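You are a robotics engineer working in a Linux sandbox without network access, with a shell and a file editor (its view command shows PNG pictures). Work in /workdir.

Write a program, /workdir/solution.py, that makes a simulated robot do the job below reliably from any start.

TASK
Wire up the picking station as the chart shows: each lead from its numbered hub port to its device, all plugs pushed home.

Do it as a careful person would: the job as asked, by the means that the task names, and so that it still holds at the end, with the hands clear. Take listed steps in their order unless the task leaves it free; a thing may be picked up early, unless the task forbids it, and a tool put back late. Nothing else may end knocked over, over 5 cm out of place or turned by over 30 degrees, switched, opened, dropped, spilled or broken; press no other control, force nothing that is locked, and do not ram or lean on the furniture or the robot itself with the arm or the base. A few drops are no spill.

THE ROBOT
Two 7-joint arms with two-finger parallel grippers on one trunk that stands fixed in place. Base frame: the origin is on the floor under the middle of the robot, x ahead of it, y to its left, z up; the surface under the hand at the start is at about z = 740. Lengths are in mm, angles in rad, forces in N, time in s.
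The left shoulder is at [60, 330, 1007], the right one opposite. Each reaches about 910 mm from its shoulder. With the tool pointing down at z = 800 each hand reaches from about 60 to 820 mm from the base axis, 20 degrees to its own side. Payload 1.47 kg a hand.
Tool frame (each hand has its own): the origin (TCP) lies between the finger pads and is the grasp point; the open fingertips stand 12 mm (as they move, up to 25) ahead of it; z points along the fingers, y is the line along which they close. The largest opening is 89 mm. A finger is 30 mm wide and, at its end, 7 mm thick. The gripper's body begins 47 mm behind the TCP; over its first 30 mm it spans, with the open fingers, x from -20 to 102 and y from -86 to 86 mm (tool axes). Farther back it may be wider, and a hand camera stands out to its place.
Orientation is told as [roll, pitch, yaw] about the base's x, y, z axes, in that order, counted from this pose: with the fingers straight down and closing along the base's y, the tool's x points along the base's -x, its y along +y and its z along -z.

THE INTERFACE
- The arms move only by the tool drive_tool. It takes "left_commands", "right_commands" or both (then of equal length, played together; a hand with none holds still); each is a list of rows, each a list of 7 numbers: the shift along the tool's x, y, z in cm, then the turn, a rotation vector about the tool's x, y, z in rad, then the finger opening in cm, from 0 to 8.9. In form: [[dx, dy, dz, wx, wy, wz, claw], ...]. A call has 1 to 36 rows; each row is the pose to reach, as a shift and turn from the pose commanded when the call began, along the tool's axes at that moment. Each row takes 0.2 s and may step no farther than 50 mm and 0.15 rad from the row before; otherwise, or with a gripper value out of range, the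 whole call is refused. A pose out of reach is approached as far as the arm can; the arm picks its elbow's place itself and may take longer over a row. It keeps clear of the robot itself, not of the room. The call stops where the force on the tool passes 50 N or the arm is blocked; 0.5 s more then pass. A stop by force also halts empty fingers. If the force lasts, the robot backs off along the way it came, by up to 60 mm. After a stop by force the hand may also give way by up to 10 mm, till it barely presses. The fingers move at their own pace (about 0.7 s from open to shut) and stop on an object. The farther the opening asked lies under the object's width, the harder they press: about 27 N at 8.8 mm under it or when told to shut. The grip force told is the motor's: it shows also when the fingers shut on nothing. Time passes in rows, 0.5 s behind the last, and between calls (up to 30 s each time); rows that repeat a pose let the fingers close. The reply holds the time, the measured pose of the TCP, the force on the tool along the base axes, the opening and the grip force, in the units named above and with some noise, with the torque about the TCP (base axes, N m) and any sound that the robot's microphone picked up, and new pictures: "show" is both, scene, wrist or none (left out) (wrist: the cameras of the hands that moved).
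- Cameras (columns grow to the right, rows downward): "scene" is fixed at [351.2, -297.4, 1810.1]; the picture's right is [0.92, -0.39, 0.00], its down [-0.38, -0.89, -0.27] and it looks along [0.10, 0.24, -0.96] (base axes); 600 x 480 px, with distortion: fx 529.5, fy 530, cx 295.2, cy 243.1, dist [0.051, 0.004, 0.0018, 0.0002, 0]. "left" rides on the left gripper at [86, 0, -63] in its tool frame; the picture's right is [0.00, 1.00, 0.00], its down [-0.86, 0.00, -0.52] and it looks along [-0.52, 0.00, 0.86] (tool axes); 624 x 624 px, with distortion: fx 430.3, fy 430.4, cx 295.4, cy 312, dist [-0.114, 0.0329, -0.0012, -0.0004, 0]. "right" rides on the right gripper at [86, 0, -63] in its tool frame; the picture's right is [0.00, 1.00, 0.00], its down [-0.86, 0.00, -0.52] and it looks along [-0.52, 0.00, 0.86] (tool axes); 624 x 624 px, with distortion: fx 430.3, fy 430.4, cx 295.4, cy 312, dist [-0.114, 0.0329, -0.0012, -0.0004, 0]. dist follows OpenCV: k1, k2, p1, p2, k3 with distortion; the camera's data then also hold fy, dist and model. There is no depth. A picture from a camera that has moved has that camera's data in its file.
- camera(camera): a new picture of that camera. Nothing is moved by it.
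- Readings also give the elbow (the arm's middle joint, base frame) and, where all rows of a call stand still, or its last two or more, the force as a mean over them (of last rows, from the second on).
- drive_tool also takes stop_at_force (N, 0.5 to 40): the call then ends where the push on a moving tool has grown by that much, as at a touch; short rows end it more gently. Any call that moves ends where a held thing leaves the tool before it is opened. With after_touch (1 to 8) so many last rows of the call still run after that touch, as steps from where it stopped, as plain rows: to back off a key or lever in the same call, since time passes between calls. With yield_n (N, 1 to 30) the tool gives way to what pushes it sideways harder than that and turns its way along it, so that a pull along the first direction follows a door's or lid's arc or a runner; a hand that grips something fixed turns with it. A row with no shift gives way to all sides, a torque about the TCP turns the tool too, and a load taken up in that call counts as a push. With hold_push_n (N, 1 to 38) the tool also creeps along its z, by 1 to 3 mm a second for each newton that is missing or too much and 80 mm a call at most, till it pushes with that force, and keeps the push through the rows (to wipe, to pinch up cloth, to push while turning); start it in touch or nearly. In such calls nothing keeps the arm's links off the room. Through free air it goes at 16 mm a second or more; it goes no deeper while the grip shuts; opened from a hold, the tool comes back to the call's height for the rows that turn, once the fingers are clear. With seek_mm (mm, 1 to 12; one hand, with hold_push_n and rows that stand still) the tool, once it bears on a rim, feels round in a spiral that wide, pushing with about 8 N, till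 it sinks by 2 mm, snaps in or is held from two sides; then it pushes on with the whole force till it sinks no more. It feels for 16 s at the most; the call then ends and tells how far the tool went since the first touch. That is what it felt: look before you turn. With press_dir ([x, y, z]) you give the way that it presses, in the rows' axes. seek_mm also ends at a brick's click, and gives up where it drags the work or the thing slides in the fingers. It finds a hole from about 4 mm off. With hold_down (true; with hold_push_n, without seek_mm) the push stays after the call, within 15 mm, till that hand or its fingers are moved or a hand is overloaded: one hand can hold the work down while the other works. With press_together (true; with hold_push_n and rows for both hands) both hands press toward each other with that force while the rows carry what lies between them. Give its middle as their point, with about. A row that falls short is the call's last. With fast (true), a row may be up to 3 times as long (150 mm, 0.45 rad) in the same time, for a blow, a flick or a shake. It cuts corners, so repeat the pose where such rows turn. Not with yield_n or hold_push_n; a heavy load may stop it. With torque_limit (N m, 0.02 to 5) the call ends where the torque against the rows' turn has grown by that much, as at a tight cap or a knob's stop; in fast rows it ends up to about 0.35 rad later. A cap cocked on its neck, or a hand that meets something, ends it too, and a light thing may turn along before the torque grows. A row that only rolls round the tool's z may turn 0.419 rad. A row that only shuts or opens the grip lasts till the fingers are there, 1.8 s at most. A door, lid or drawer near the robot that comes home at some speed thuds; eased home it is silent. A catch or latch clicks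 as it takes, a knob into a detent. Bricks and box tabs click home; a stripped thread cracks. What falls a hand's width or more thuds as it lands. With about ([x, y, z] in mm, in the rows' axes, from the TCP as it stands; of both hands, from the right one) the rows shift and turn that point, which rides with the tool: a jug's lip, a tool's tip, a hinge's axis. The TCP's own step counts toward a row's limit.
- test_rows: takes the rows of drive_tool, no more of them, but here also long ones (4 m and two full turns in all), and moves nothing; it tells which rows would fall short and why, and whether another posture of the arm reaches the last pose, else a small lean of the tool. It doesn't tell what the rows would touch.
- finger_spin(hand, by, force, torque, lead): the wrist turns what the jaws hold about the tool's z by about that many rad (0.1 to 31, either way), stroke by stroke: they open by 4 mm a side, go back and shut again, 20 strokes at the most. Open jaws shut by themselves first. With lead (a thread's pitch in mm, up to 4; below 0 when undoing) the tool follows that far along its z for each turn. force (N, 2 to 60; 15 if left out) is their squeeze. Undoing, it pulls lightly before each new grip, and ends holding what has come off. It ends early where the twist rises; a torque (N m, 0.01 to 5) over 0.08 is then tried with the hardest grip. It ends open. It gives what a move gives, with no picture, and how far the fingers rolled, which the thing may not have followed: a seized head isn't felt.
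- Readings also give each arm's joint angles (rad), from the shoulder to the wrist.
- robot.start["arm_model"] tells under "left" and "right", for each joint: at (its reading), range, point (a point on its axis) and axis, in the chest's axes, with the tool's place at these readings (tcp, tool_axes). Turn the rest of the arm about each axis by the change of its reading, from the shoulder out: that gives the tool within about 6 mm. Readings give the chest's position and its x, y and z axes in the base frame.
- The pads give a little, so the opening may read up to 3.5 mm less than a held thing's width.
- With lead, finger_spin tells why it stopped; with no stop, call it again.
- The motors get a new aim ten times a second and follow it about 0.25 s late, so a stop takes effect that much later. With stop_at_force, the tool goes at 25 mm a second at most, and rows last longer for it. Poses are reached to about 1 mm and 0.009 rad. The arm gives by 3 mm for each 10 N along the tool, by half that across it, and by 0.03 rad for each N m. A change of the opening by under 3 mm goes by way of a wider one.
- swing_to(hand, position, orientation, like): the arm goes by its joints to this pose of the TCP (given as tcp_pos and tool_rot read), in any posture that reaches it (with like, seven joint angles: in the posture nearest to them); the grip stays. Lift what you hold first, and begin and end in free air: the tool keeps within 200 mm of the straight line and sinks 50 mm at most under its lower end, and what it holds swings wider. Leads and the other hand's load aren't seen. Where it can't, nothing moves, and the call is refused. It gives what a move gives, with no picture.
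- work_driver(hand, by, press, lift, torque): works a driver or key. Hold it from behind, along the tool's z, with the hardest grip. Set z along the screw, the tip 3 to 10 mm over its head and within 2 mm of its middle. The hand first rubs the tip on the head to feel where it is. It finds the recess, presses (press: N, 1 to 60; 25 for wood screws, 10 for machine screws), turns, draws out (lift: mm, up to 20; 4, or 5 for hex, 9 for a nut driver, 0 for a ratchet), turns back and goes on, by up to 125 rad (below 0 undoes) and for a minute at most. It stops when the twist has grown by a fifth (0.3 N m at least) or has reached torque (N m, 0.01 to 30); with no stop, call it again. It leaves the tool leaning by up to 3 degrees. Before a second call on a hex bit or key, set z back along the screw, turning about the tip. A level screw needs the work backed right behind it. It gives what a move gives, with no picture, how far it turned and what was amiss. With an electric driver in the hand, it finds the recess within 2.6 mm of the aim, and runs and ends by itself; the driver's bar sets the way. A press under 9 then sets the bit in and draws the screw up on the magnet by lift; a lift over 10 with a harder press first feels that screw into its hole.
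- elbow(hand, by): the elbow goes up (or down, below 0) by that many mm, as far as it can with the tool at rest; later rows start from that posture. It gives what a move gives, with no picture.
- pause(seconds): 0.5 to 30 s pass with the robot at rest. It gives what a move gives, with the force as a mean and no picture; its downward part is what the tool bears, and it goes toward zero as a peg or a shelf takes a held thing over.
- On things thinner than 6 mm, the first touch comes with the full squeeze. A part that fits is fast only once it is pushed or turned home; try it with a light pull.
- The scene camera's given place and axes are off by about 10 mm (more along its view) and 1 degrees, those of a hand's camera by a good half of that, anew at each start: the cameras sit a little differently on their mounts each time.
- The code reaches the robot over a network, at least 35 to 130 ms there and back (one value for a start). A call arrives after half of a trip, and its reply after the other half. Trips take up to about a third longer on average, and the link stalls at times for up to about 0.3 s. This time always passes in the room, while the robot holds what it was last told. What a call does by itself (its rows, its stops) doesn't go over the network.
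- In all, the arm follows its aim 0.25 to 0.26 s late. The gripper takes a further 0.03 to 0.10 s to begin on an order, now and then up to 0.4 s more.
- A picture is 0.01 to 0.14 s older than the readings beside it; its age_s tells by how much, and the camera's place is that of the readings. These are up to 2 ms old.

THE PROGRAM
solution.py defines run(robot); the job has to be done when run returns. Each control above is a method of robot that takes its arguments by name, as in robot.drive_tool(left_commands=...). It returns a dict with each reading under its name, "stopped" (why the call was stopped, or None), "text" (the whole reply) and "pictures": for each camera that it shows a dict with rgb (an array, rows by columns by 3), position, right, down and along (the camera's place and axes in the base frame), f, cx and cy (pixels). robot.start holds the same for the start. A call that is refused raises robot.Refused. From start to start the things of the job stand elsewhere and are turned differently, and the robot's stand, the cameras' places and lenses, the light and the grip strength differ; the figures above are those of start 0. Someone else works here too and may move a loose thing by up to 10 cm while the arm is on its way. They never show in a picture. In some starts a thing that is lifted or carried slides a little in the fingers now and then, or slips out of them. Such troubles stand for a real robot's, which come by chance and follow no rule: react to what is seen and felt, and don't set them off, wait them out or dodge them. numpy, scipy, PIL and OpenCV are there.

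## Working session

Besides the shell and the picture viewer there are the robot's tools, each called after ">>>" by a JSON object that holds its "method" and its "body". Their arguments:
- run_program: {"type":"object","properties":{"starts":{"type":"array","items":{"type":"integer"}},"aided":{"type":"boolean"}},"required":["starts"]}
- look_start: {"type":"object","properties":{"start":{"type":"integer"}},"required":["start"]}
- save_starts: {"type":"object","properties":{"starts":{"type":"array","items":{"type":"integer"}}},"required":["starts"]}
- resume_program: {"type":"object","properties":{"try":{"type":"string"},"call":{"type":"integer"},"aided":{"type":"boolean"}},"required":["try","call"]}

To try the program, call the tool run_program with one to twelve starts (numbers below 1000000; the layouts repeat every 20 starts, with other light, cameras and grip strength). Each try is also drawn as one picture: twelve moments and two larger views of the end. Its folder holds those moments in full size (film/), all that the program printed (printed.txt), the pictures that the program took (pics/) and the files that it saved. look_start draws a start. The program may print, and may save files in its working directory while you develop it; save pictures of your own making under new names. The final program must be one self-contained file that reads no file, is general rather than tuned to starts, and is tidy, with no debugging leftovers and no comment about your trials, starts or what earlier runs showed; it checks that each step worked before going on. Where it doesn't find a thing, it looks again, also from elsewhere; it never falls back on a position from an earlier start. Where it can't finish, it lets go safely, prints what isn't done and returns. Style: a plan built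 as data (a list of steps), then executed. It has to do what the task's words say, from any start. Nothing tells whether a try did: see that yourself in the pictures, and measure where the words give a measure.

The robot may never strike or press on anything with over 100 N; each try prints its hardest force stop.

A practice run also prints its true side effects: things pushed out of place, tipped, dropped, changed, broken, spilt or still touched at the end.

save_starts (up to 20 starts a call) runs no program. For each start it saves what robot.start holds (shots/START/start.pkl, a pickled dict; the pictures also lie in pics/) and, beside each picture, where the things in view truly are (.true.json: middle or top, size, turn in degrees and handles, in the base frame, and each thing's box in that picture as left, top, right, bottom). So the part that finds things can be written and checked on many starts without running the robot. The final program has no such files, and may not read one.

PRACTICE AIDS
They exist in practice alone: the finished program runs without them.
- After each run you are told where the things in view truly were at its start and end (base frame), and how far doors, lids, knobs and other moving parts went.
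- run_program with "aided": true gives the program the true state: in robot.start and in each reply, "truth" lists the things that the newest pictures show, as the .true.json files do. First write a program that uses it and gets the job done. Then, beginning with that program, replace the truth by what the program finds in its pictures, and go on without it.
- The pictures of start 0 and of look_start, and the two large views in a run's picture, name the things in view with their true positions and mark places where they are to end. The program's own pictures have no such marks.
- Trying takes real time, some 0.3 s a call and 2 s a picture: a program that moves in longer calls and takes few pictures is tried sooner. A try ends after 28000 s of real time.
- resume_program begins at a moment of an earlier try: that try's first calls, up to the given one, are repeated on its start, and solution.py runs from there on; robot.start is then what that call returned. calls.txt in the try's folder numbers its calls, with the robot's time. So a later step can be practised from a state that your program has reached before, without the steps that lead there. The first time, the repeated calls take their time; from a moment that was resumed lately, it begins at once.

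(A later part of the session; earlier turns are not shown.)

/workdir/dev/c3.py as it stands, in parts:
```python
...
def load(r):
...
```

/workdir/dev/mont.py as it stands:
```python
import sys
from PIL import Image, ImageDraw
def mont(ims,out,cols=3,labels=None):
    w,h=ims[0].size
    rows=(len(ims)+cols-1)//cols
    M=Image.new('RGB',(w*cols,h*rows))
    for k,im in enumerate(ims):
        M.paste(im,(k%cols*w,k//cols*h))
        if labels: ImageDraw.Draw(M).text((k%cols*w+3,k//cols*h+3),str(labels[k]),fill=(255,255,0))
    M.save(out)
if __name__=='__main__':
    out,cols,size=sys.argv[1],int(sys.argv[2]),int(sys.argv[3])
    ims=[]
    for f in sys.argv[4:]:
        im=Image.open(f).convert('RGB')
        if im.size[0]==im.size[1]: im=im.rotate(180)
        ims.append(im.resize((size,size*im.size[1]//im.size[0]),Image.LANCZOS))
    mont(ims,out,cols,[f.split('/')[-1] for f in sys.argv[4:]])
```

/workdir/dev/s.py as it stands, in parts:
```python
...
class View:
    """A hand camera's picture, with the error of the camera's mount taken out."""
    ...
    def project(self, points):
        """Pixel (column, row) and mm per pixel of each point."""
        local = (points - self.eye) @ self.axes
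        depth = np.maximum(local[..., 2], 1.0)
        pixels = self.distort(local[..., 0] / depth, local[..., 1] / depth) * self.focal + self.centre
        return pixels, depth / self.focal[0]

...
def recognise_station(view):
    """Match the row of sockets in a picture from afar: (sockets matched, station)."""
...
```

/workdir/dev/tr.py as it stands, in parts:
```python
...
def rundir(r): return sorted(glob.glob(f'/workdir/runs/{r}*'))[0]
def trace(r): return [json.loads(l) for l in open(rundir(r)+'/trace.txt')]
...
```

View /workdir/v/a.png

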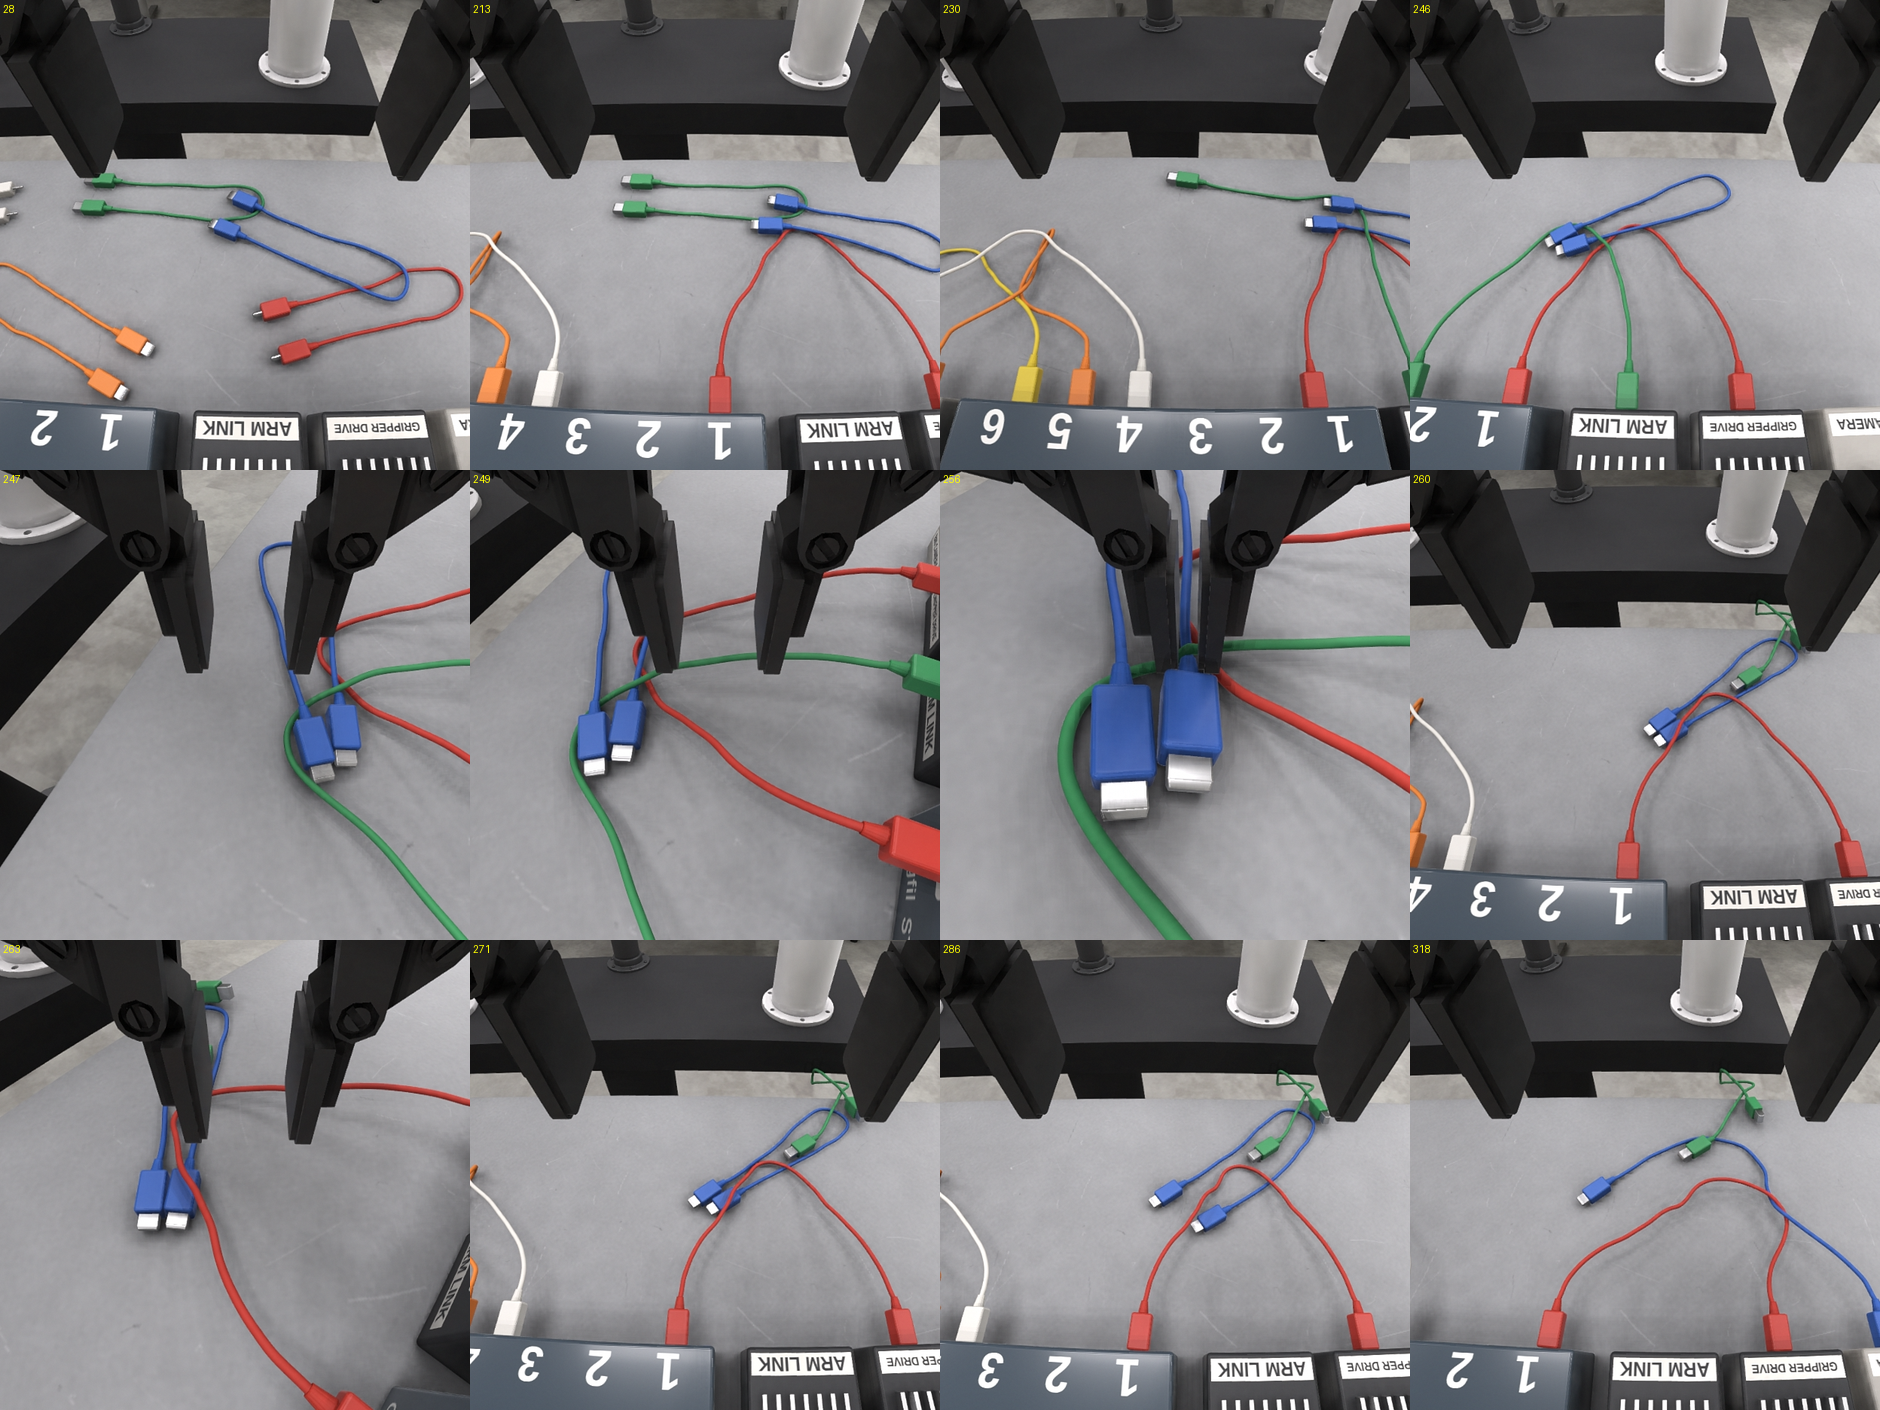

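```bash
cd /workdir/dev; python3 tr.py pics 013_start25 470 28 187 227 243 257 272 288 303 347 354 362 377 392 409 424 440; python3 tr.py 013_start25 351 361 | cut -c1-250;python3 tr.py 013_start25 437 441 | cut -c1-250
```

```text
351 l 7 804.9 [436.4, 264.3, 787.4] [-0.002, 0.323, -3.112] F [0.2, 0.3, 0.4] T [-0.05, -0.01, -0.01] w 26.5 el [116.8, 327.8, 1296.8] {} 
352 l 2 805.8 [437.6, 266.9, 788.0] [0.002, 0.312, -3.121] F [-0.2, -0.5, -0.1] T [0.02, 0.02, -0.01] w 26.5 el [114.0, 327.4, 1298.8] {} 
353 l 5 807.4 [444.8, 267.8, 769.5] [-0.002, 0.321, -3.114] F [0.2, 0.4, 0.8] T [0.04, -0.01, -0.01] w 26.5 el [149.7, 341.5, 1294.3] {'stop_at_force': 6} 
354 l 2 808.3 [444.7, 267.8, 769.5] [-0.002, 0.321, -3.114] F [-0.3, 0.6, -0.4] T [0.01, 0.03, 0.01] w 26.5 el [149.7, 341.5, 1294.3] {} 
355 l 2 809.2 [443.8, 267.6, 769.8] [-0.002, 0.321, -3.114] F [0.3, 0.0, 0.8] T [0.0, 0.01, 0.0] w 26.5 el [148.5, 338.1, 1287.5] {} 
356 l 2 810.4 [443.8, 267.6, 769.8] [-0.002, 0.321, -3.114] F [-0.2, -0.7, 0.6] T [0.01, -0.03, 0.01] w 17.1 el [145.2, 339.3, 1292.1] {'show': 'wrist'} 
357 l 12 816.9 [485.5, 313.6, 838.0] [-0.003, 0.316, 3.142] F [-0.4, -3.0, -2.0] T [-0.02, 0.07, -0.04] w 17.1 el [95.2, 319.9, 1303.8] {'stop_at_force': 6} stopped in row 10 (left hand): the force on the tool changed
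358 l 14 820.3 [485.8, 315.5, 773.7] [-0.005, 0.319, -3.14] F [0.6, -0.7, 0.3] T [0.01, 0.0, 0.02] w 17.1 el [162.4, 339.1, 1286.5] {'stop_at_force': 3} 
359 l 2 821.4 [485.7, 315.6, 773.7] [-0.005, 0.319, -3.14] F [-0.5, 0.3, -0.9] T [-0.02, 0.0, 0.01] w 27.3 el [162.4, 339.1, 1286.5] {} 
360 l 6 823.2 [485.6, 315.7, 874.3] [-0.002, 0.319, -3.136] F [-0.1, 0.1, -1.1] T [0.01, 0.0, 0.0] w 27.3 el [62.2, 313.7, 1304.1] {} 
361 l 8 825.3 [377.8, 509.0, 1077.8] [0.007, 0.0, 3.141] F [0.0, 0.0, -0.7] T [0.01, -0.02, 0.01] w 26.9 el [4.5, 305.3, 1299.4] {} 
437 l 19 980.0 [518.9, 245.1, 808.6] [-0.002, 0.167, -3.136] F [-1.2, 0.2, -0.1] T [0.05, -0.01, 0.04] w 17.3 el [159.5, 313.6, 1286.9] {'stop_at_force': 18.0} stopped in row 17 (left hand): the force on the tool changed
438 l 2 981.1 [519.2, 244.0, 808.6] [-0.002, 0.166, 3.14] F [0.0, 0.4, -1.0] T [-0.01, 0.06, 0.04] w 27.4 el [160.8, 315.6, 1289.6] {} 
439 l 4 982.5 [519.4, 244.0, 875.2] [-0.002, 0.167, 3.138] F [-0.2, 0.0, -0.1] T [-0.03, -0.01, 0.04] w 27.4 el [117.8, 318.3, 1299.4] {} 
440 l 3 983.6 [458.5, 245.0, 899.2] [0.005, 0.304, 3.141] F [-0.4, -0.3, -1.3] T [-0.05, 0.01, -0.03] w 87.0 el [26.3, 328.6, 1304.0] {'show': 'wrist'} 
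441 l 5 985.3 [520.0, 335.0, 831.1] [0.004, 0.173, -3.14] F [0.0, 0.2, 0.5] T [0.02, -0.02, 0.0] w 26.7 el [141.7, 328.8, 1295.8] {} 
```

View /workdir/v/a.png

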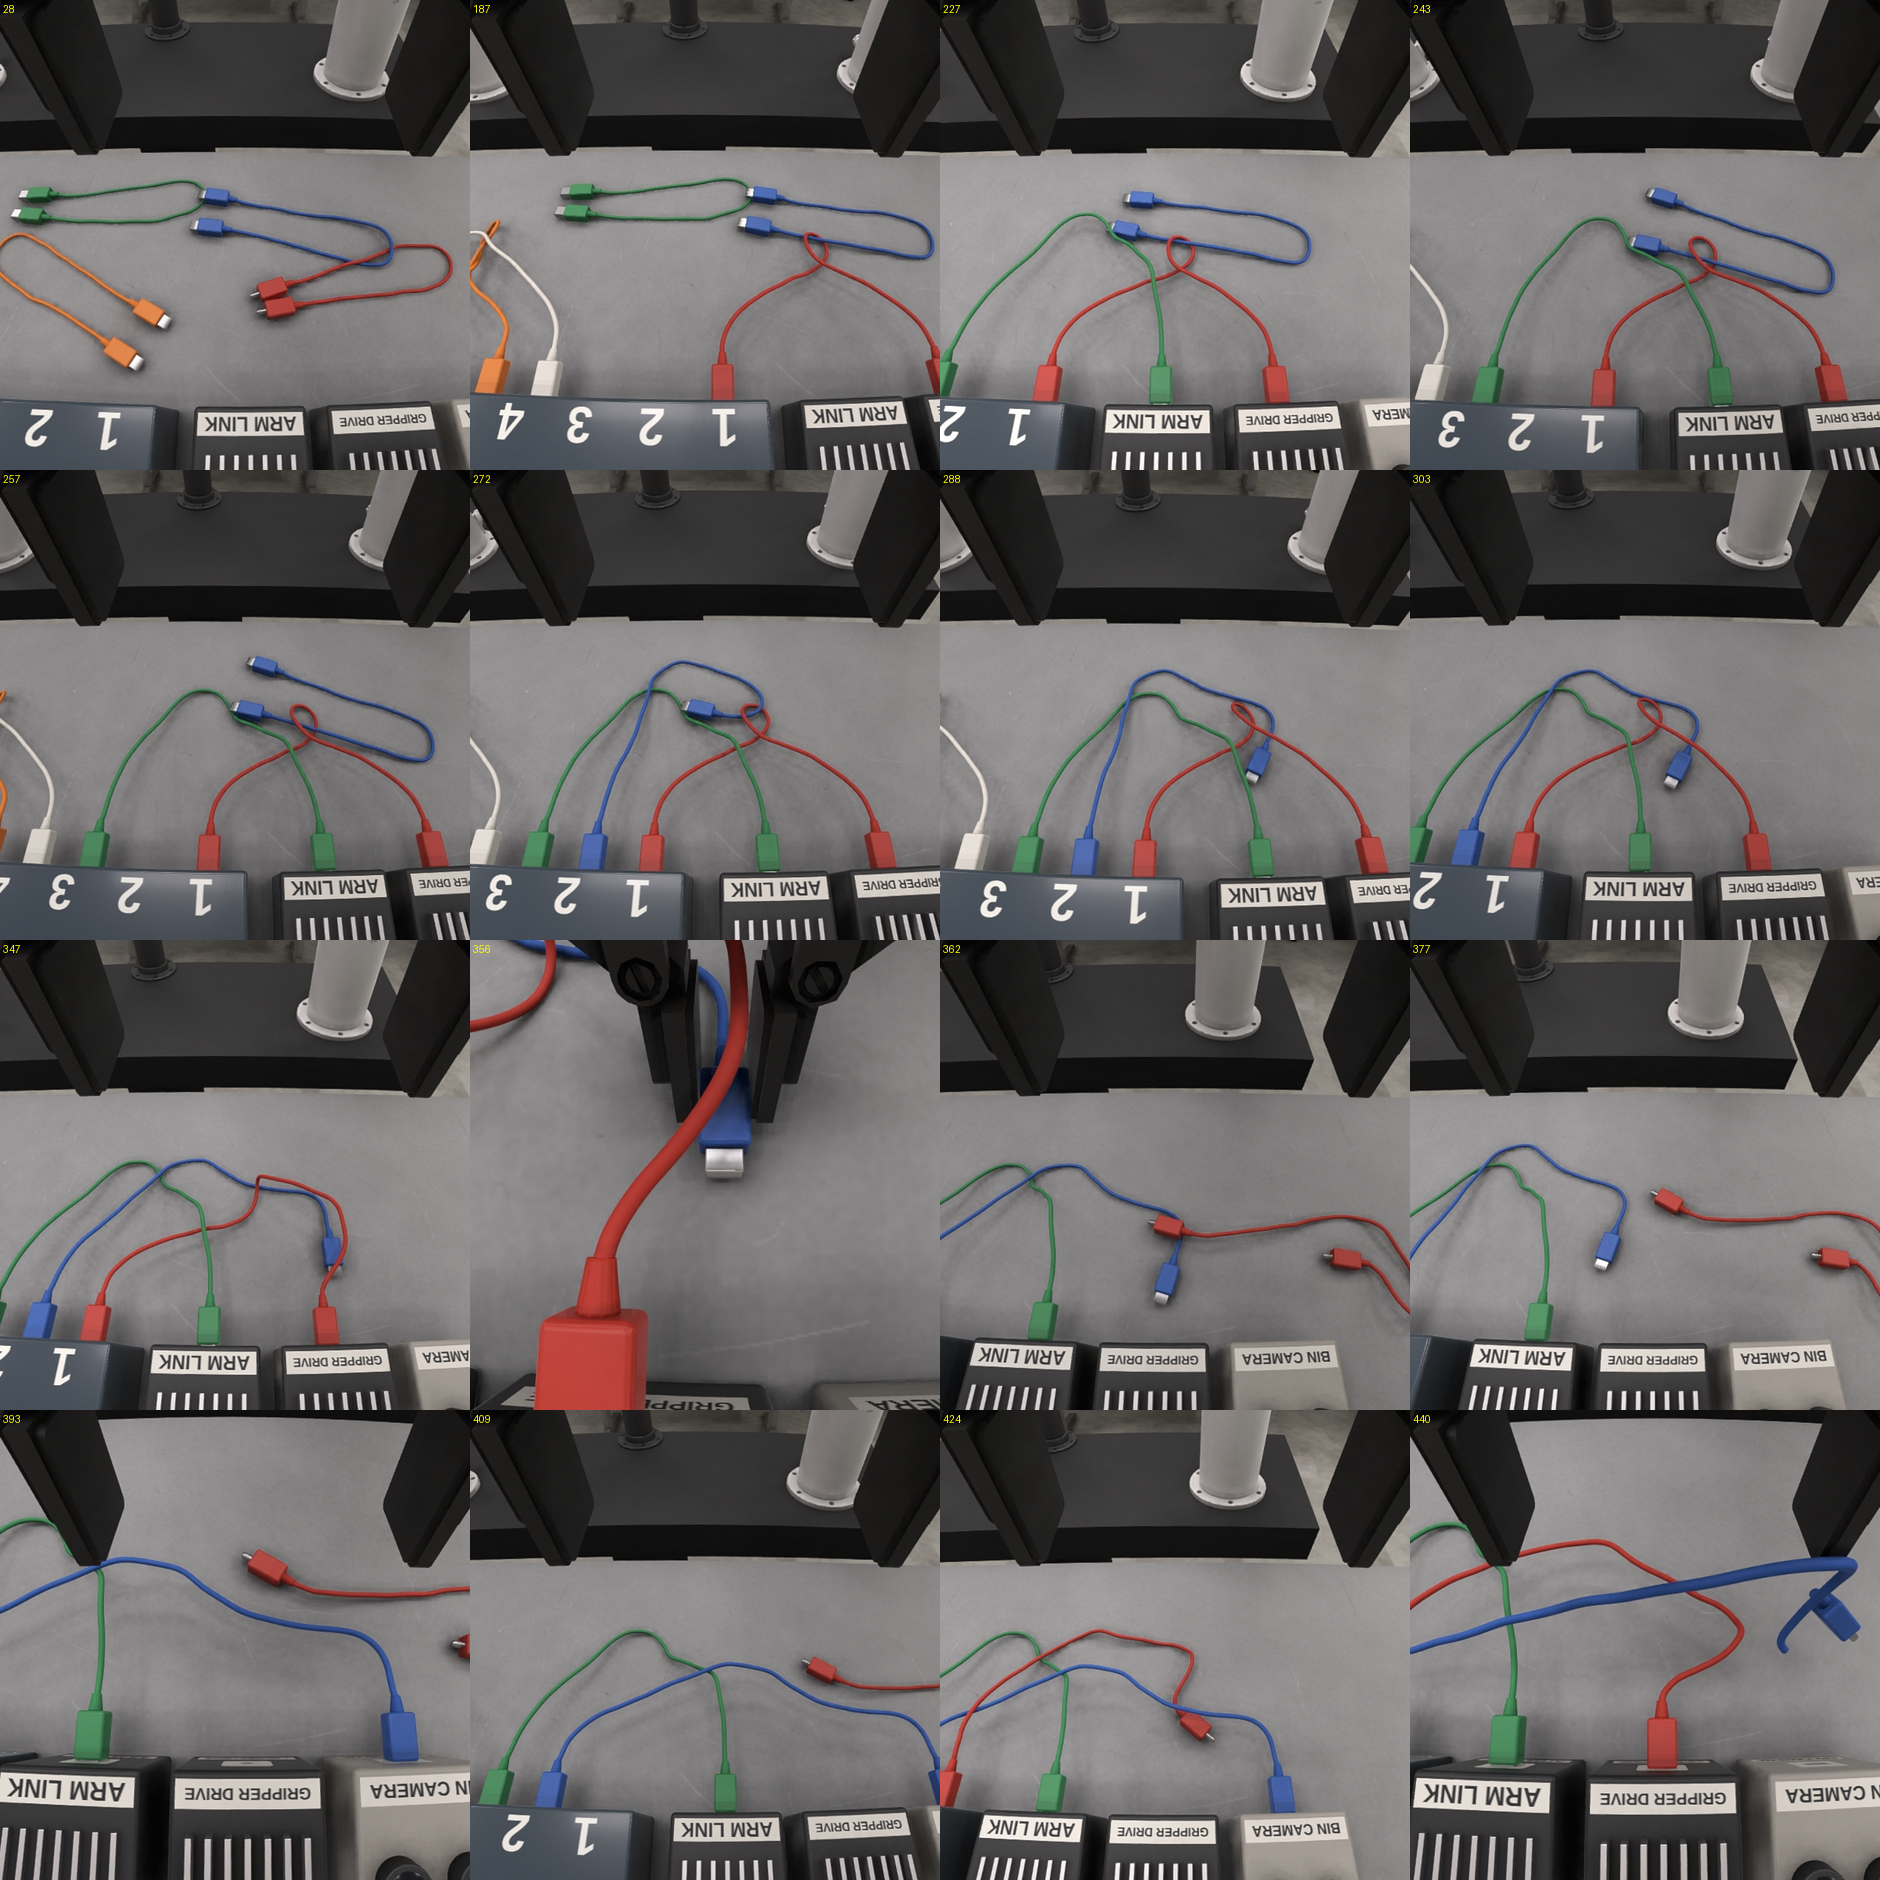

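```bash
cd /workdir/dev; ls ../shots/0 ../shots/0/pics; python3 - <<'E'
import json,glob
j=json.load(open(glob.glob('/workdir/shots/0/pics/*scene*.true.json')[0]))
print(json.dumps(j)[:1500])
E
```

```text
../shots/0:
pics
start.pkl

../shots/0/pics:
000_left.json
000_left.png
000_left.true.json
000_right.json
000_right.png
000_right.true.json
000_scene.json
000_scene.png
000_scene.true.json
{"time_s": 0.0, "things": [{"name": "blue lead", "centre": [386.0, 320.0, 742.0], "corners": [[336.0, 382.0, 742.0], [408.0, 223.0, 746.0], [447.0, 242.0, 746.0], [369.0, 401.0, 742.0]], "top_z": 746.0, "box": [185, 122, 243, 166]}, {"name": "blue plug", "centre": [417.0, 203.0, 746.0], "size": [17.0, 13.0, 47.0], "yaw": -154.0, "tilt": 90, "foot_top_z": [740.0, 753.0], "box": [229, 165, 248, 181]}, {"name": "blue plug", "centre": [457.0, 222.0, 746.0], "size": [17.0, 13.0, 47.0], "yaw": -154.0, "tilt": 90, "foot_top_z": [740.0, 753.0], "box": [243, 152, 261, 167]}, {"name": "red lead", "centre": [604.0, 245.0, 742.0], "corners": [[573.0, 150.0, 746.0], [616.0, 146.0, 746.0], [627.0, 321.0, 742.0], [596.0, 327.0, 742.0]], "top_z": 746.0, "box": [290, 95, 332, 167]}, {"name": "red plug", "centre": [571.0, 129.0, 746.0], "size": [17.0, 13.0, 48.0], "yaw": 175.0, "tilt": 90, "foot_top_z": [740.0, 753.0], "box": [311, 167, 322, 187]}, {"name": "red plug", "centre": [614.0, 125.0, 746.0], "size": [17.0, 13.0, 48.0], "yaw": 175.0, "tilt": 90, "foot_top_z": [740.0, 753.0], "box": [330, 161, 341, 182]}, {"name": "green lead", "centre": [483.0, 78.0, 742.0], "corners": [[411.0, 10.0, 746.0], [447.0, -15.0, 746.0], [539.0, 141.0, 742.0], [511.0, 156.0, 742.0]], "top_z": 746.0, "box": [269, 174, 305, 256]}, {"name": "green plug", "centre": [397.0, -10.0, 746.0], "size": [17.0, 13.0, 51.0], "yaw":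 146.0, "tilt": 90, "foot_top_z": [740.0, 753.0]}, {"name": "green plug", "centre": [434.0, 
```

```bash
cd /workdir/dev; cat > lay.py <<'E'
import json,glob,pickle
from s import *
from PIL import Image,ImageDraw
import mont
ims=[]
for i in range(20):
    S=pickle.load(open(f'../shots/{i}/start.pkl','rb'))
    r=[recognise_station(View(S['pictures'][s])) for s in ('left','right')]
    st=max(r,key=lambda a:a[0])[1]
    fx,fy=(495,-100) if i in(6,7) else (round((st.pose[0]-45)/50)*50+45,round(st.pose[1]/50)*50)
    # top-down mosaic from scene camera
    v=View(S['pictures']['scene'])
    X,Y=np.meshgrid(np.arange(-520,521,1.7),np.arange(-330,21,1.7))
    P=np.stack([fx+Y,fy+X,np.full_like(X,744)],-1)[::-1,::-1]
    px=v.project(P)[0].astype(np.float32)
    im=cv2.remap(v.rgb,px[...,0],px[...,1],cv2.INTER_CUBIC)
    th={}
    for f in glob.glob(f'../shots/{i}/pics/*.true.json'):
        for t in json.load(open(f))['things']:
            if 'plug' in t['name']: th[(t['name'][:2],tuple(t['centre'][:2]))]=t
    print(i,fx,fy,' '.join(f"{k[0]}({fx-k[1][0]:.0f},{k[1][1]-fy:.0f})" for k in sorted(th)))
    ims.append(Image.fromarray(im))
mont.mont(ims,'../v/a.png',3,list(range(20)))
E
python3 lay.py
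```

```text
0 645 -50 bl(228,253) bl(188,272) gr(248,40) gr(211,16) or(137,21) or(93,26) re(74,179) re(31,175) wh(268,-240) wh(224,-234)
1 645 -50 bl(233,242) bl(190,252) gr(220,-105) gr(180,-123) or(136,59) or(93,50) re(87,188) re(49,208) wh(274,-202) wh(231,-191)
2 595 -50 bl(262,154) bl(220,143) gr(247,-99) gr(206,-82) or(79,104) or(36,94) re(73,258) re(30,265) wh(248,-255) wh(205,-248)
3 595 50 bl(231,200) bl(190,180) gr(264,13) gr(220,11) or(61,92) or(21,74) re(96,232) re(54,249) wh(249,-123) wh(206,-113)
4 545 0 bl(235,217) bl(193,228) gr(261,-24) gr(219,-36) or(165,-6) or(127,15) re(86,234) re(44,247) wh(228,-243) wh(185,-233)
5 545 -50 bl(227,169) bl(184,164) gr(232,-55) gr(201,-54) or(85,109) or(47,87) re(110,229) re(91,236) wh(252,-200) wh(210,-189)
6 495 -100 bl(262,160) bl(235,160) gr(246,-134) gr(204,-120) or(162,26) or(122,7) re(160,215) re(123,216) wh(229,-229) wh(185,-221)
7 495 -100 bl(255,197) bl(212,185) gr(260,-89) gr(218,-77) or(168,89) or(125,82) re(90,227) re(48,213) wh(231,-164) wh(187,-161)
8 545 -100 bl(267,163) bl(227,145) gr(214,-97) gr(177,-73) or(142,144) or(98,145) re(77,243) re(33,242) wh(244,-195) wh(201,-186)
9 595 -50 bl(225,201) bl(181,204) gr(279,-27) gr(236,-34) or(154,-23) or(110,-15) re(89,240) re(49,221) wh(237,-178) wh(194,-186)
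10 595 0 bl(254,175) bl(212,162) gr(248,-64) gr(204,-67) or(96,19) or(52,23) re(55,127) re(15,144) wh(236,-247) wh(192,-249)
11 595 -50 bl(258,189) bl(216,203) gr(264,-2) gr(221,7) or(98,96) or(55,106) re(103,202) re(60,206) wh(256,-128) wh(218,-150)
12 545 -100 bl(260,214) bl(225,187) gr(223,-111) gr(167,-124) or(124,102) or(84,86) re(120,251) re(69,283) wh(249,-196) wh(207,-209)
13 545 -50 bl(242,209) bl(198,202) gr(272,-35) gr(228,-41) or(77,26) or(34,16) re(70,191) re(26,191) wh(232,-208) wh(192,-227)
14 545 0 bl(252,253) bl(210,243) gr(266,-74) gr(222,-79) or(181,-9) or(138,-4) re(134,171) re(91,167) wh(285,-210) wh(241,-210)
15 645 -100 bl(276,225) bl(232,219) gr(269,21) gr(228,3) or(106,55) or(71,28) re(109,191) re(67,206) wh(222,-130) wh(179,-119)
16 595 -50 bl(257,142) bl(214,136) gr(171,-27) gr(127,-32) or(115,72) or(71,75) re(138,253) re(100,275) wh(257,-141) wh(214,-149)
17 595 -50 bl(235,246) bl(192,243) gr(255,-32) gr(212,-24) or(114,180) or(70,175) re(196,176) re(153,167) wh(257,-250) wh(214,-259)
18 595 -100 bl(259,244) bl(215,244) gr(216,-63) gr(175,-48) or(134,176) or(91,167) re(94,284) re(55,264) wh(214,-307) wh(173,-292)
19 545 -150 bl(231,280) bl(188,289) gr(237,-87) gr(193,-88) or(137,105) or(94,93) re(141,186) re(106,212) wh(227,-196) wh(183,-192)
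```

View /workdir/v/a.png

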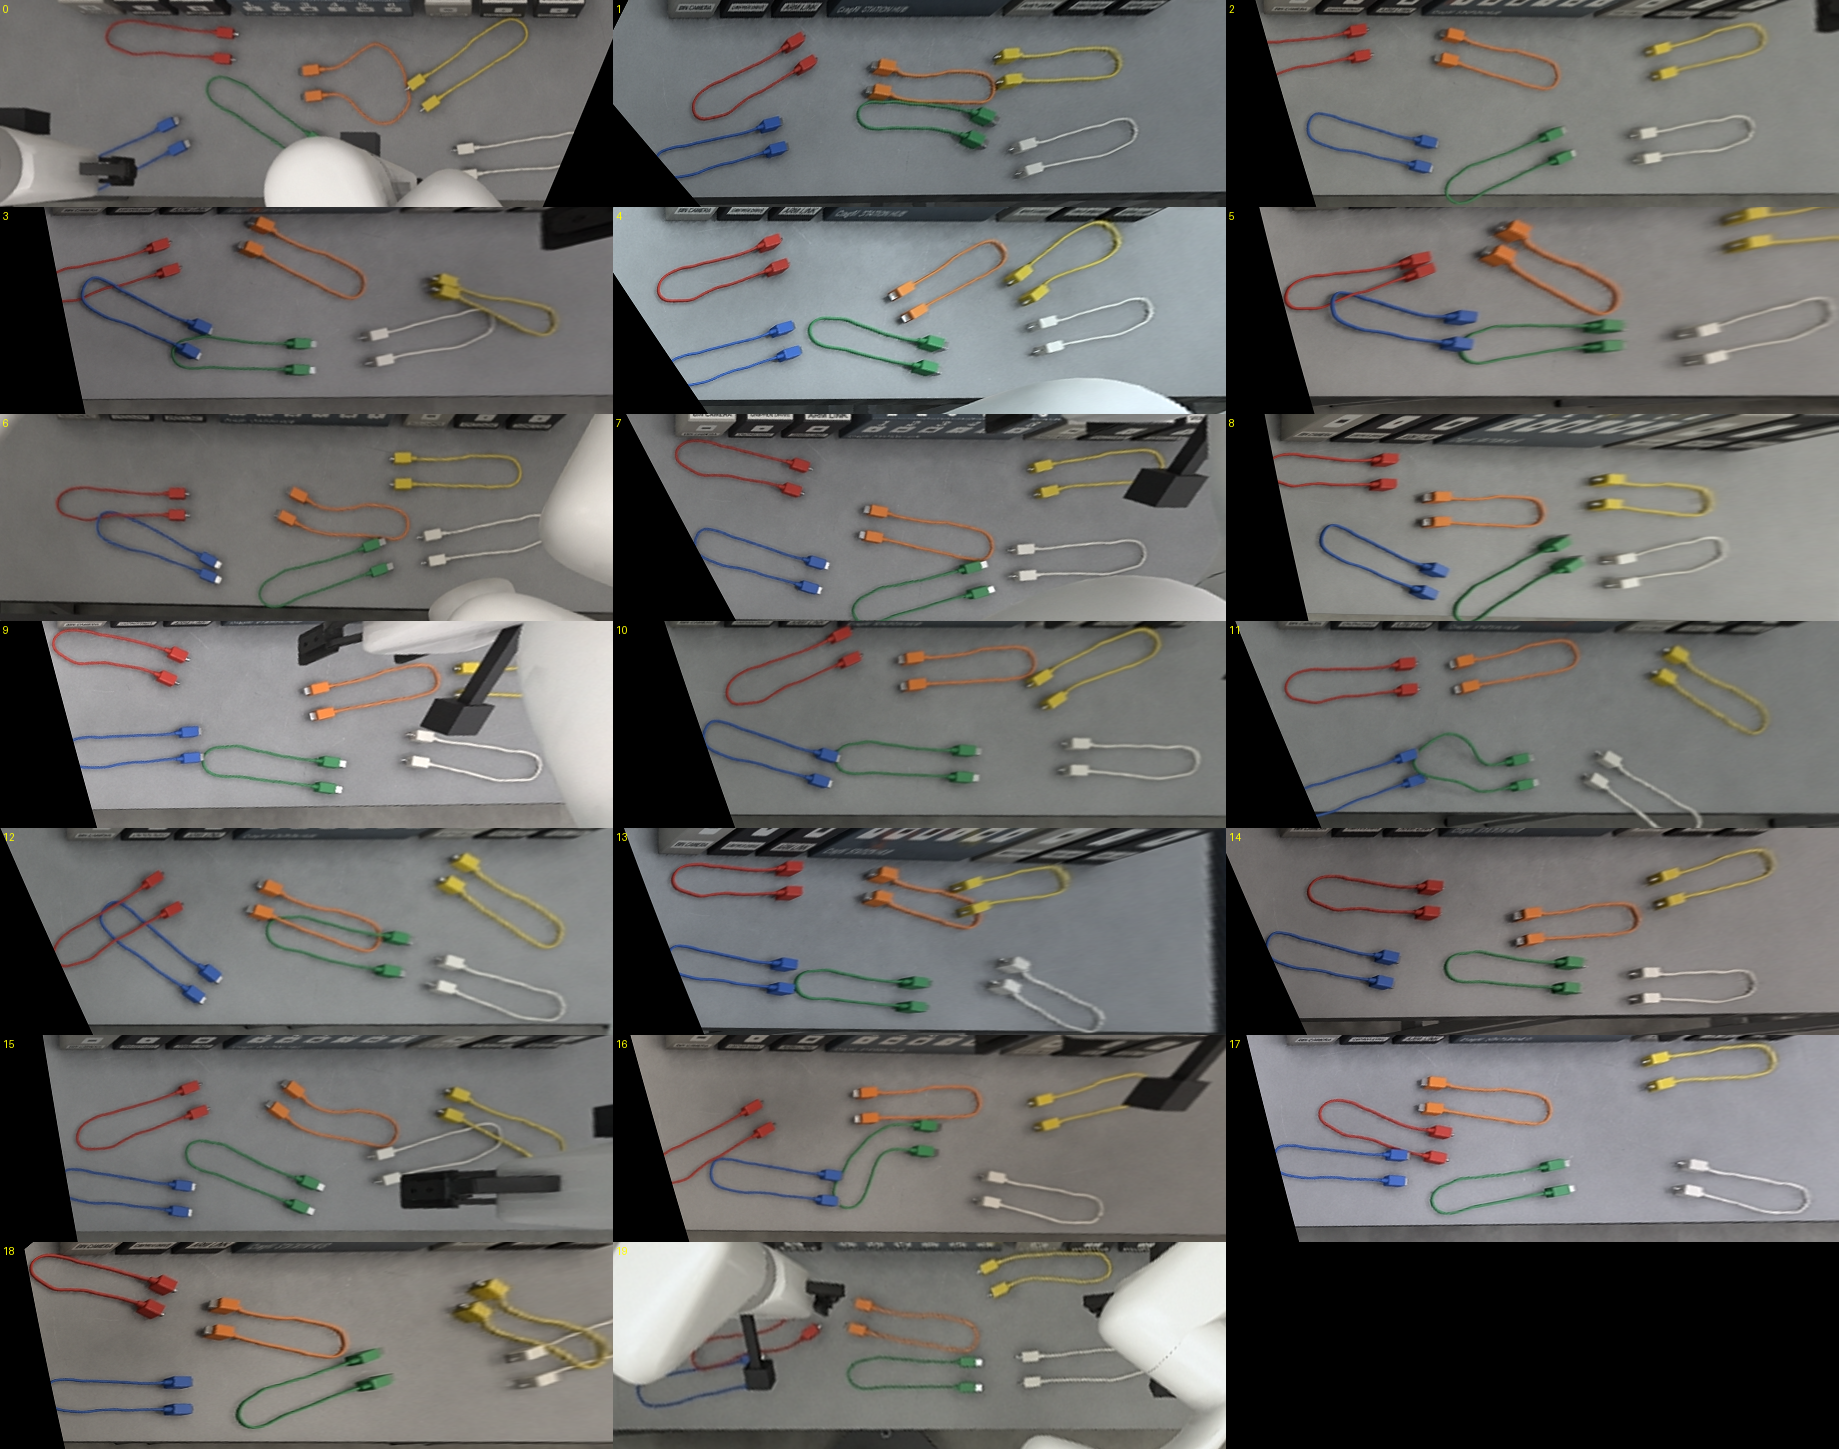

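```bash
cd /workdir/dev; python3 tr.py pics 013_start25 630 424 427 433 436 440 445; ls ../runs/013_start25/film | head -20
```

```text
00_0s.png
01_36s.png
02_77s.png
03_104s.png
04_151s.png
05_214s.png
06_312s.png
07_450s.png
08_633s.png
09_743s.png
10_875s.png
11_1012s.png
```

View /workdir/v/a.png

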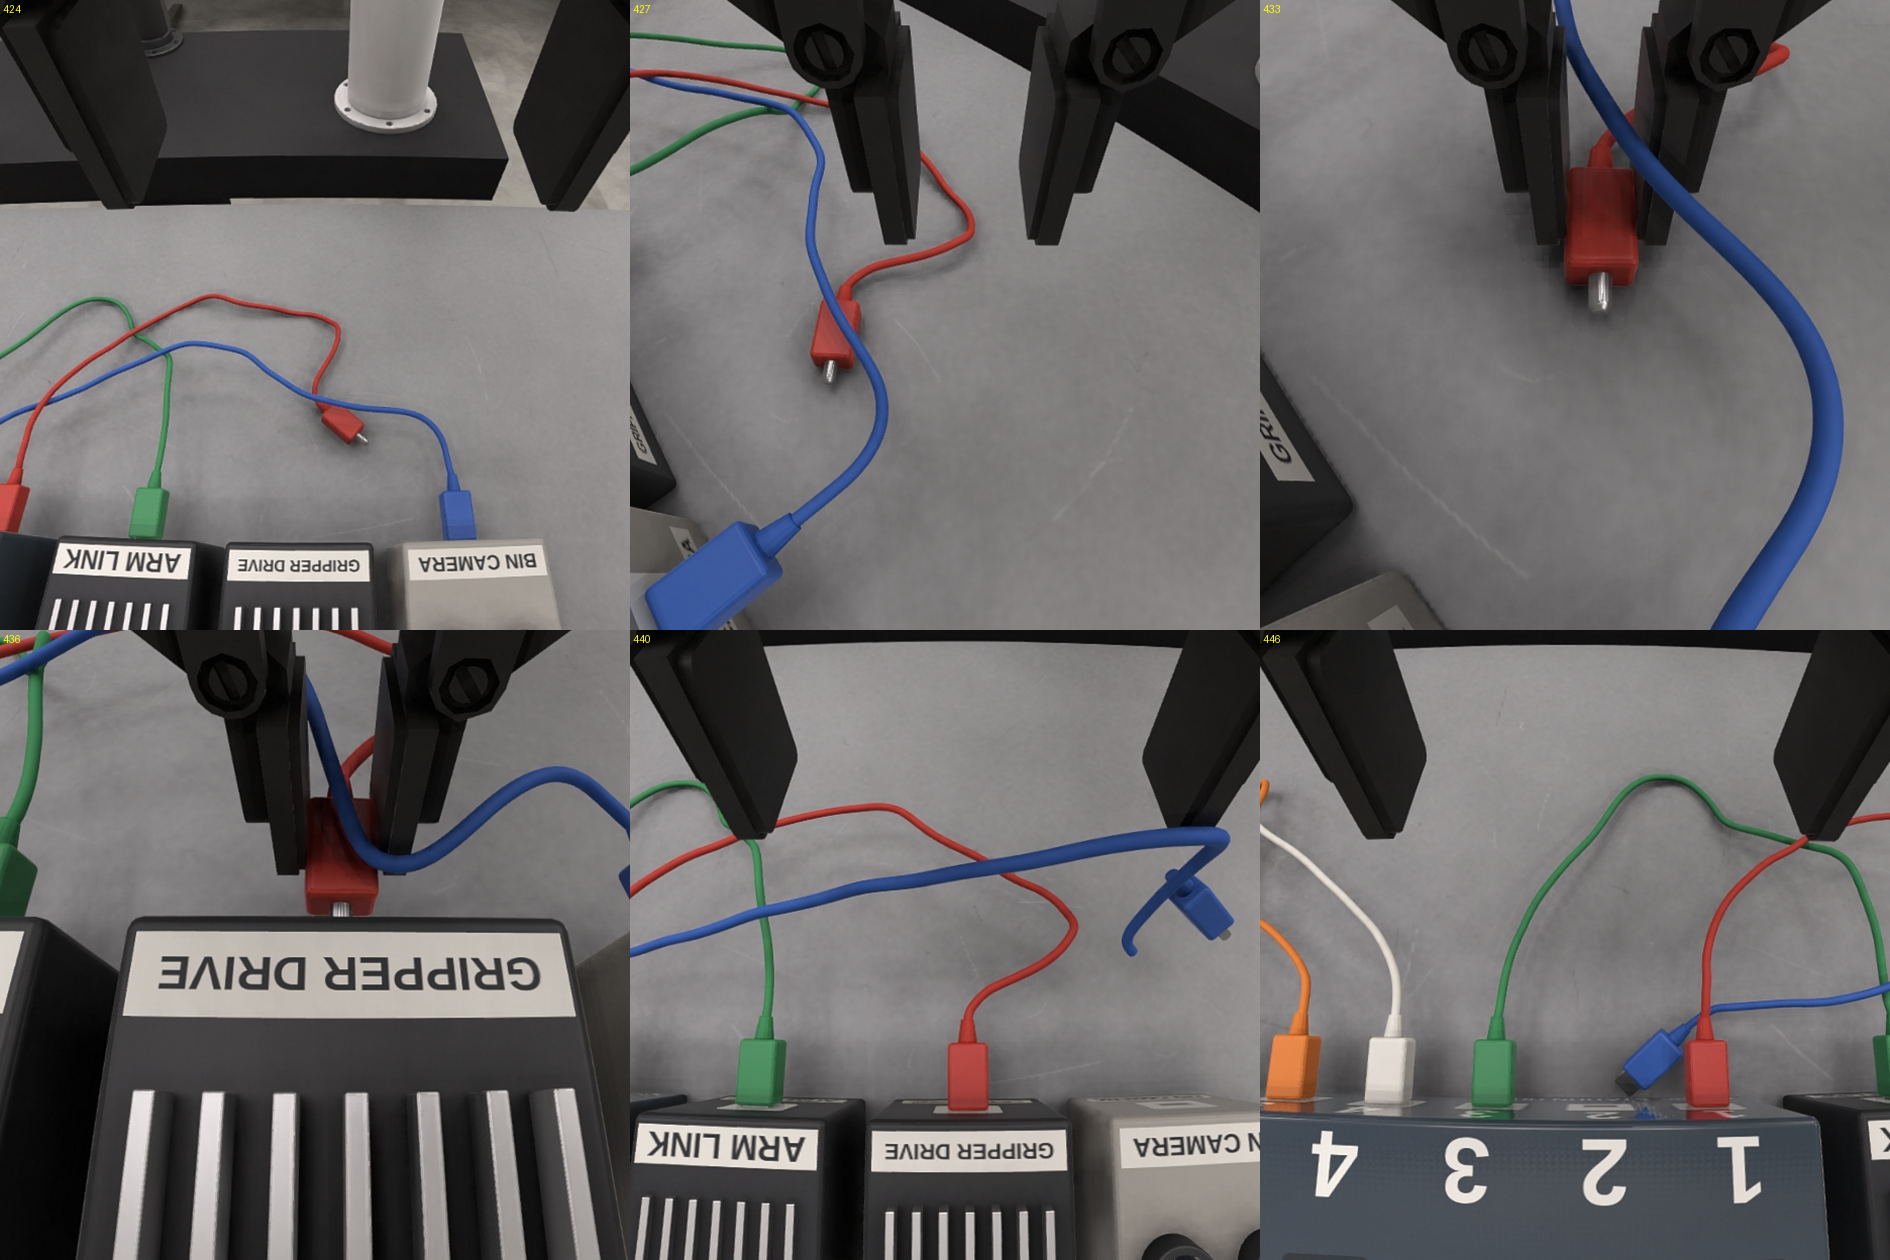

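```bash
cd /workdir/dev; python3 - <<'E'
from tr import *
import re
np.set_printoptions(precision=2,suppress=True,linewidth=200)
for r in ('013_start23','013_start25','013_start30','013_start38'):
    T=trace(r);seen=set()
    for l in open(rundir(r)+'/printed.txt'):
        m=re.search(r'the (\w+) hand did not get to \[(.*?)\]: None',l)
        if m:
            g=np.array(m[2].split(),float)
            c=[t for t in T if t['side']==m[1] and 'tcp_pos' in t and t['n'] not in seen and np.linalg.norm(np.array(t['tcp_pos'])-g[:3])<15]
            if c:
                t=c[0];seen.add(t['n'])
                print(r[-2:],t['n'],m[1],t['rows'],np.array(t['tcp_pos'])-g[:3],(np.array(t['tool_rot'])-g[3:]+np.pi)%(2*np.pi)-np.pi,t['joint angles'],'prev',T[t['n']-2].get('tcp_pos'),T[t['n']-2].get('tool_rot'))
E
python3 tr.py pics 013_start30 470 47 50 274 277 282 288 328 331 374 377 412 415
```

```text
23 154 right 20 [ 0.51 -0.82 -4.08] [ 0. -0. -0.] [0.351, 0.646, 0.435, 1.806, -0.712, 0.623, 0.25] prev [380.9, 509.0, 1078.6] [0.002, 0.002, -3.14]
23 163 right 20 [ 3.51 -0.48  2.72] [ 0.   -0.   -0.01] [0.344, 0.642, 0.445, 1.794, -0.707, 0.644, 0.246] prev [380.1, 510.1, 1079.5] [-0.004, -0.002, 3.141]
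23 257 left 9 [ 0.1 -0.3 -4. ] [ 0.01 -0.01 -0.01] [0.002, 0.017, 0.089, 2.686, -0.304, 0.276, -0.852] prev [415.8, 213.4, 769.4] [-0.199, 0.006, 1.918]
23 390 left 17 [ 5.64  3.85 -0.03] [-0.88 -0.06  0.  ] [0.791, -1.161, -1.302, 3.161, -2.044, 0.895, 3.065] prev [364.2, 331.4, 773.5] [0.0, -0.117, -1.31]
23 38 left 16 [-11.02   0.71   8.54] [ 0.   -0.17  0.  ] [-0.211, 0.274, 0.187, 2.093, -0.072, 0.78, 0.017] prev [534.4, 304.0, 769.5] [-0.199, -0.002, 1.862]
23 51 left 17 [-11.     1.01   9.74] [ 0.   -0.17 -0.  ] [0.222, 0.342, 0.101, 1.986, -0.044, 0.817, 0.346] prev [497.7, 289.8, 767.7] [-0.005, 0.0, 1.836]
23 327 left 16 [-11.59  -0.39   9.44] [-0.   -0.17 -0.01] [0.36, 0.389, 0.045, 1.913, -0.026, 0.843, 0.414] prev [429.3, 188.5, 767.1] [0.002, 0.0, 2.269]
23 340 left 5 [2.81 1.01 0.34] [-0. -0.  0.] [0.405, 0.417, 0.084, 1.948, -0.19, 0.635, 0.621] prev [508.4, 120.0, 899.6] [-0.003, 0.294, 3.142]
25 117 right 19 [ 4.31 -1.45  0.64] [0. 0. 0.] [0.354, 0.463, 0.365, 2.075, -0.646, 0.475, 0.178] prev [380.8, 511.8, 1077.7] [0.0, 0.0, 3.14]
30 52 right 25 [-1.17 -1.59 -3.89] [-0.01 -0.   -0.  ] [0.335, 0.904, 0.517, 1.403, -0.244, 0.801, -1.789] prev [376.0, 506.8, 1078.8] [-0.002, 0.007, 3.142]
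30 60 right 25 [-0.85  0.84 -3.83] [-0.  0.  0.] [0.372, 0.869, 0.515, 1.475, -0.48, 0.73, -1.59] prev [379.9, 507.5, 1078.4] [0.004, 0.002, 3.138]
30 68 right 25 [-3.81  5.09 -0.43] [ 0.  0. -0.] [0.356, 0.876, 0.55, 1.468, -0.518, 0.744, -1.566] prev [384.5, 508.9, 1079.9] [-0.002, -0.003, 3.138]
30 77 right 25 [ 2.61 -6.01 -4.23] [-0. -0. -0.] [0.332, 0.876, 0.553, 1.484, -0.531, 0.738, -1.567] prev [384.2, 508.6, 1081.6] [0.005, -0.005, 3.136]
30 94 right 25 [ 1.44 -1.1   6.37] [-0. -0.  0.] [0.283, 0.899, 0.648, 1.461, -0.614, 0.791, -1.52] prev [385.8, 510.0, 1077.7] [0.001, 0.0, -3.142]
30 144 right 6 [ 1.09 -0.51 -4.11] [ 0.    0.   -0.01] [0.051, 0.271, 0.262, 2.368, -0.185, 0.346, 0.131] prev [513.3, -113.8, 856.4] [0.002, -0.003, -2.801]
30 304 left 6 [ 4.83 -1.63 -1.74] [ 0. -0.  0.] [0.218, -0.096, 0.279, 2.766, 0.056, 0.468, -1.421] prev [386.4, 146.0, 855.2] [0.0, 0.002, 1.225]
30 333 left 7 [ 2.88 -2.57  1.28] [ 0. -0.  0.] [-1.019, -0.321, 1.81, 2.843, 0.504, -0.099, 1.19] prev [400.9, 146.1, 872.9] [0.307, 0.274, -2.608]
30 422 left 21 [-2.66  2.07 -2.41] [ 0.    0.   -0.01] [-1.22, -0.661, 2.702, 2.911, -1.682, 1.487, 1.977] prev [403.7, 199.5, 769.2] [-0.197, 0.021, 2.714]
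30 432 left 24 [-3.45  1.7  -1.83] [ 0. -0. -0.] [-1.868, 0.126, 2.264, 2.812, -0.536, 0.288, 0.803] prev [386.9, 119.6, 853.5] [0.005, -0.002, 0.487]
38 23 right 16 [2.97 2.67 0.45] [-0. -0. -0.] [2.211, -1.012, -1.787, 2.122, -1.164, 1.126, -0.532] prev [522.2, -349.3, 1001.6] [0.0, 0.0, 3.142]
```

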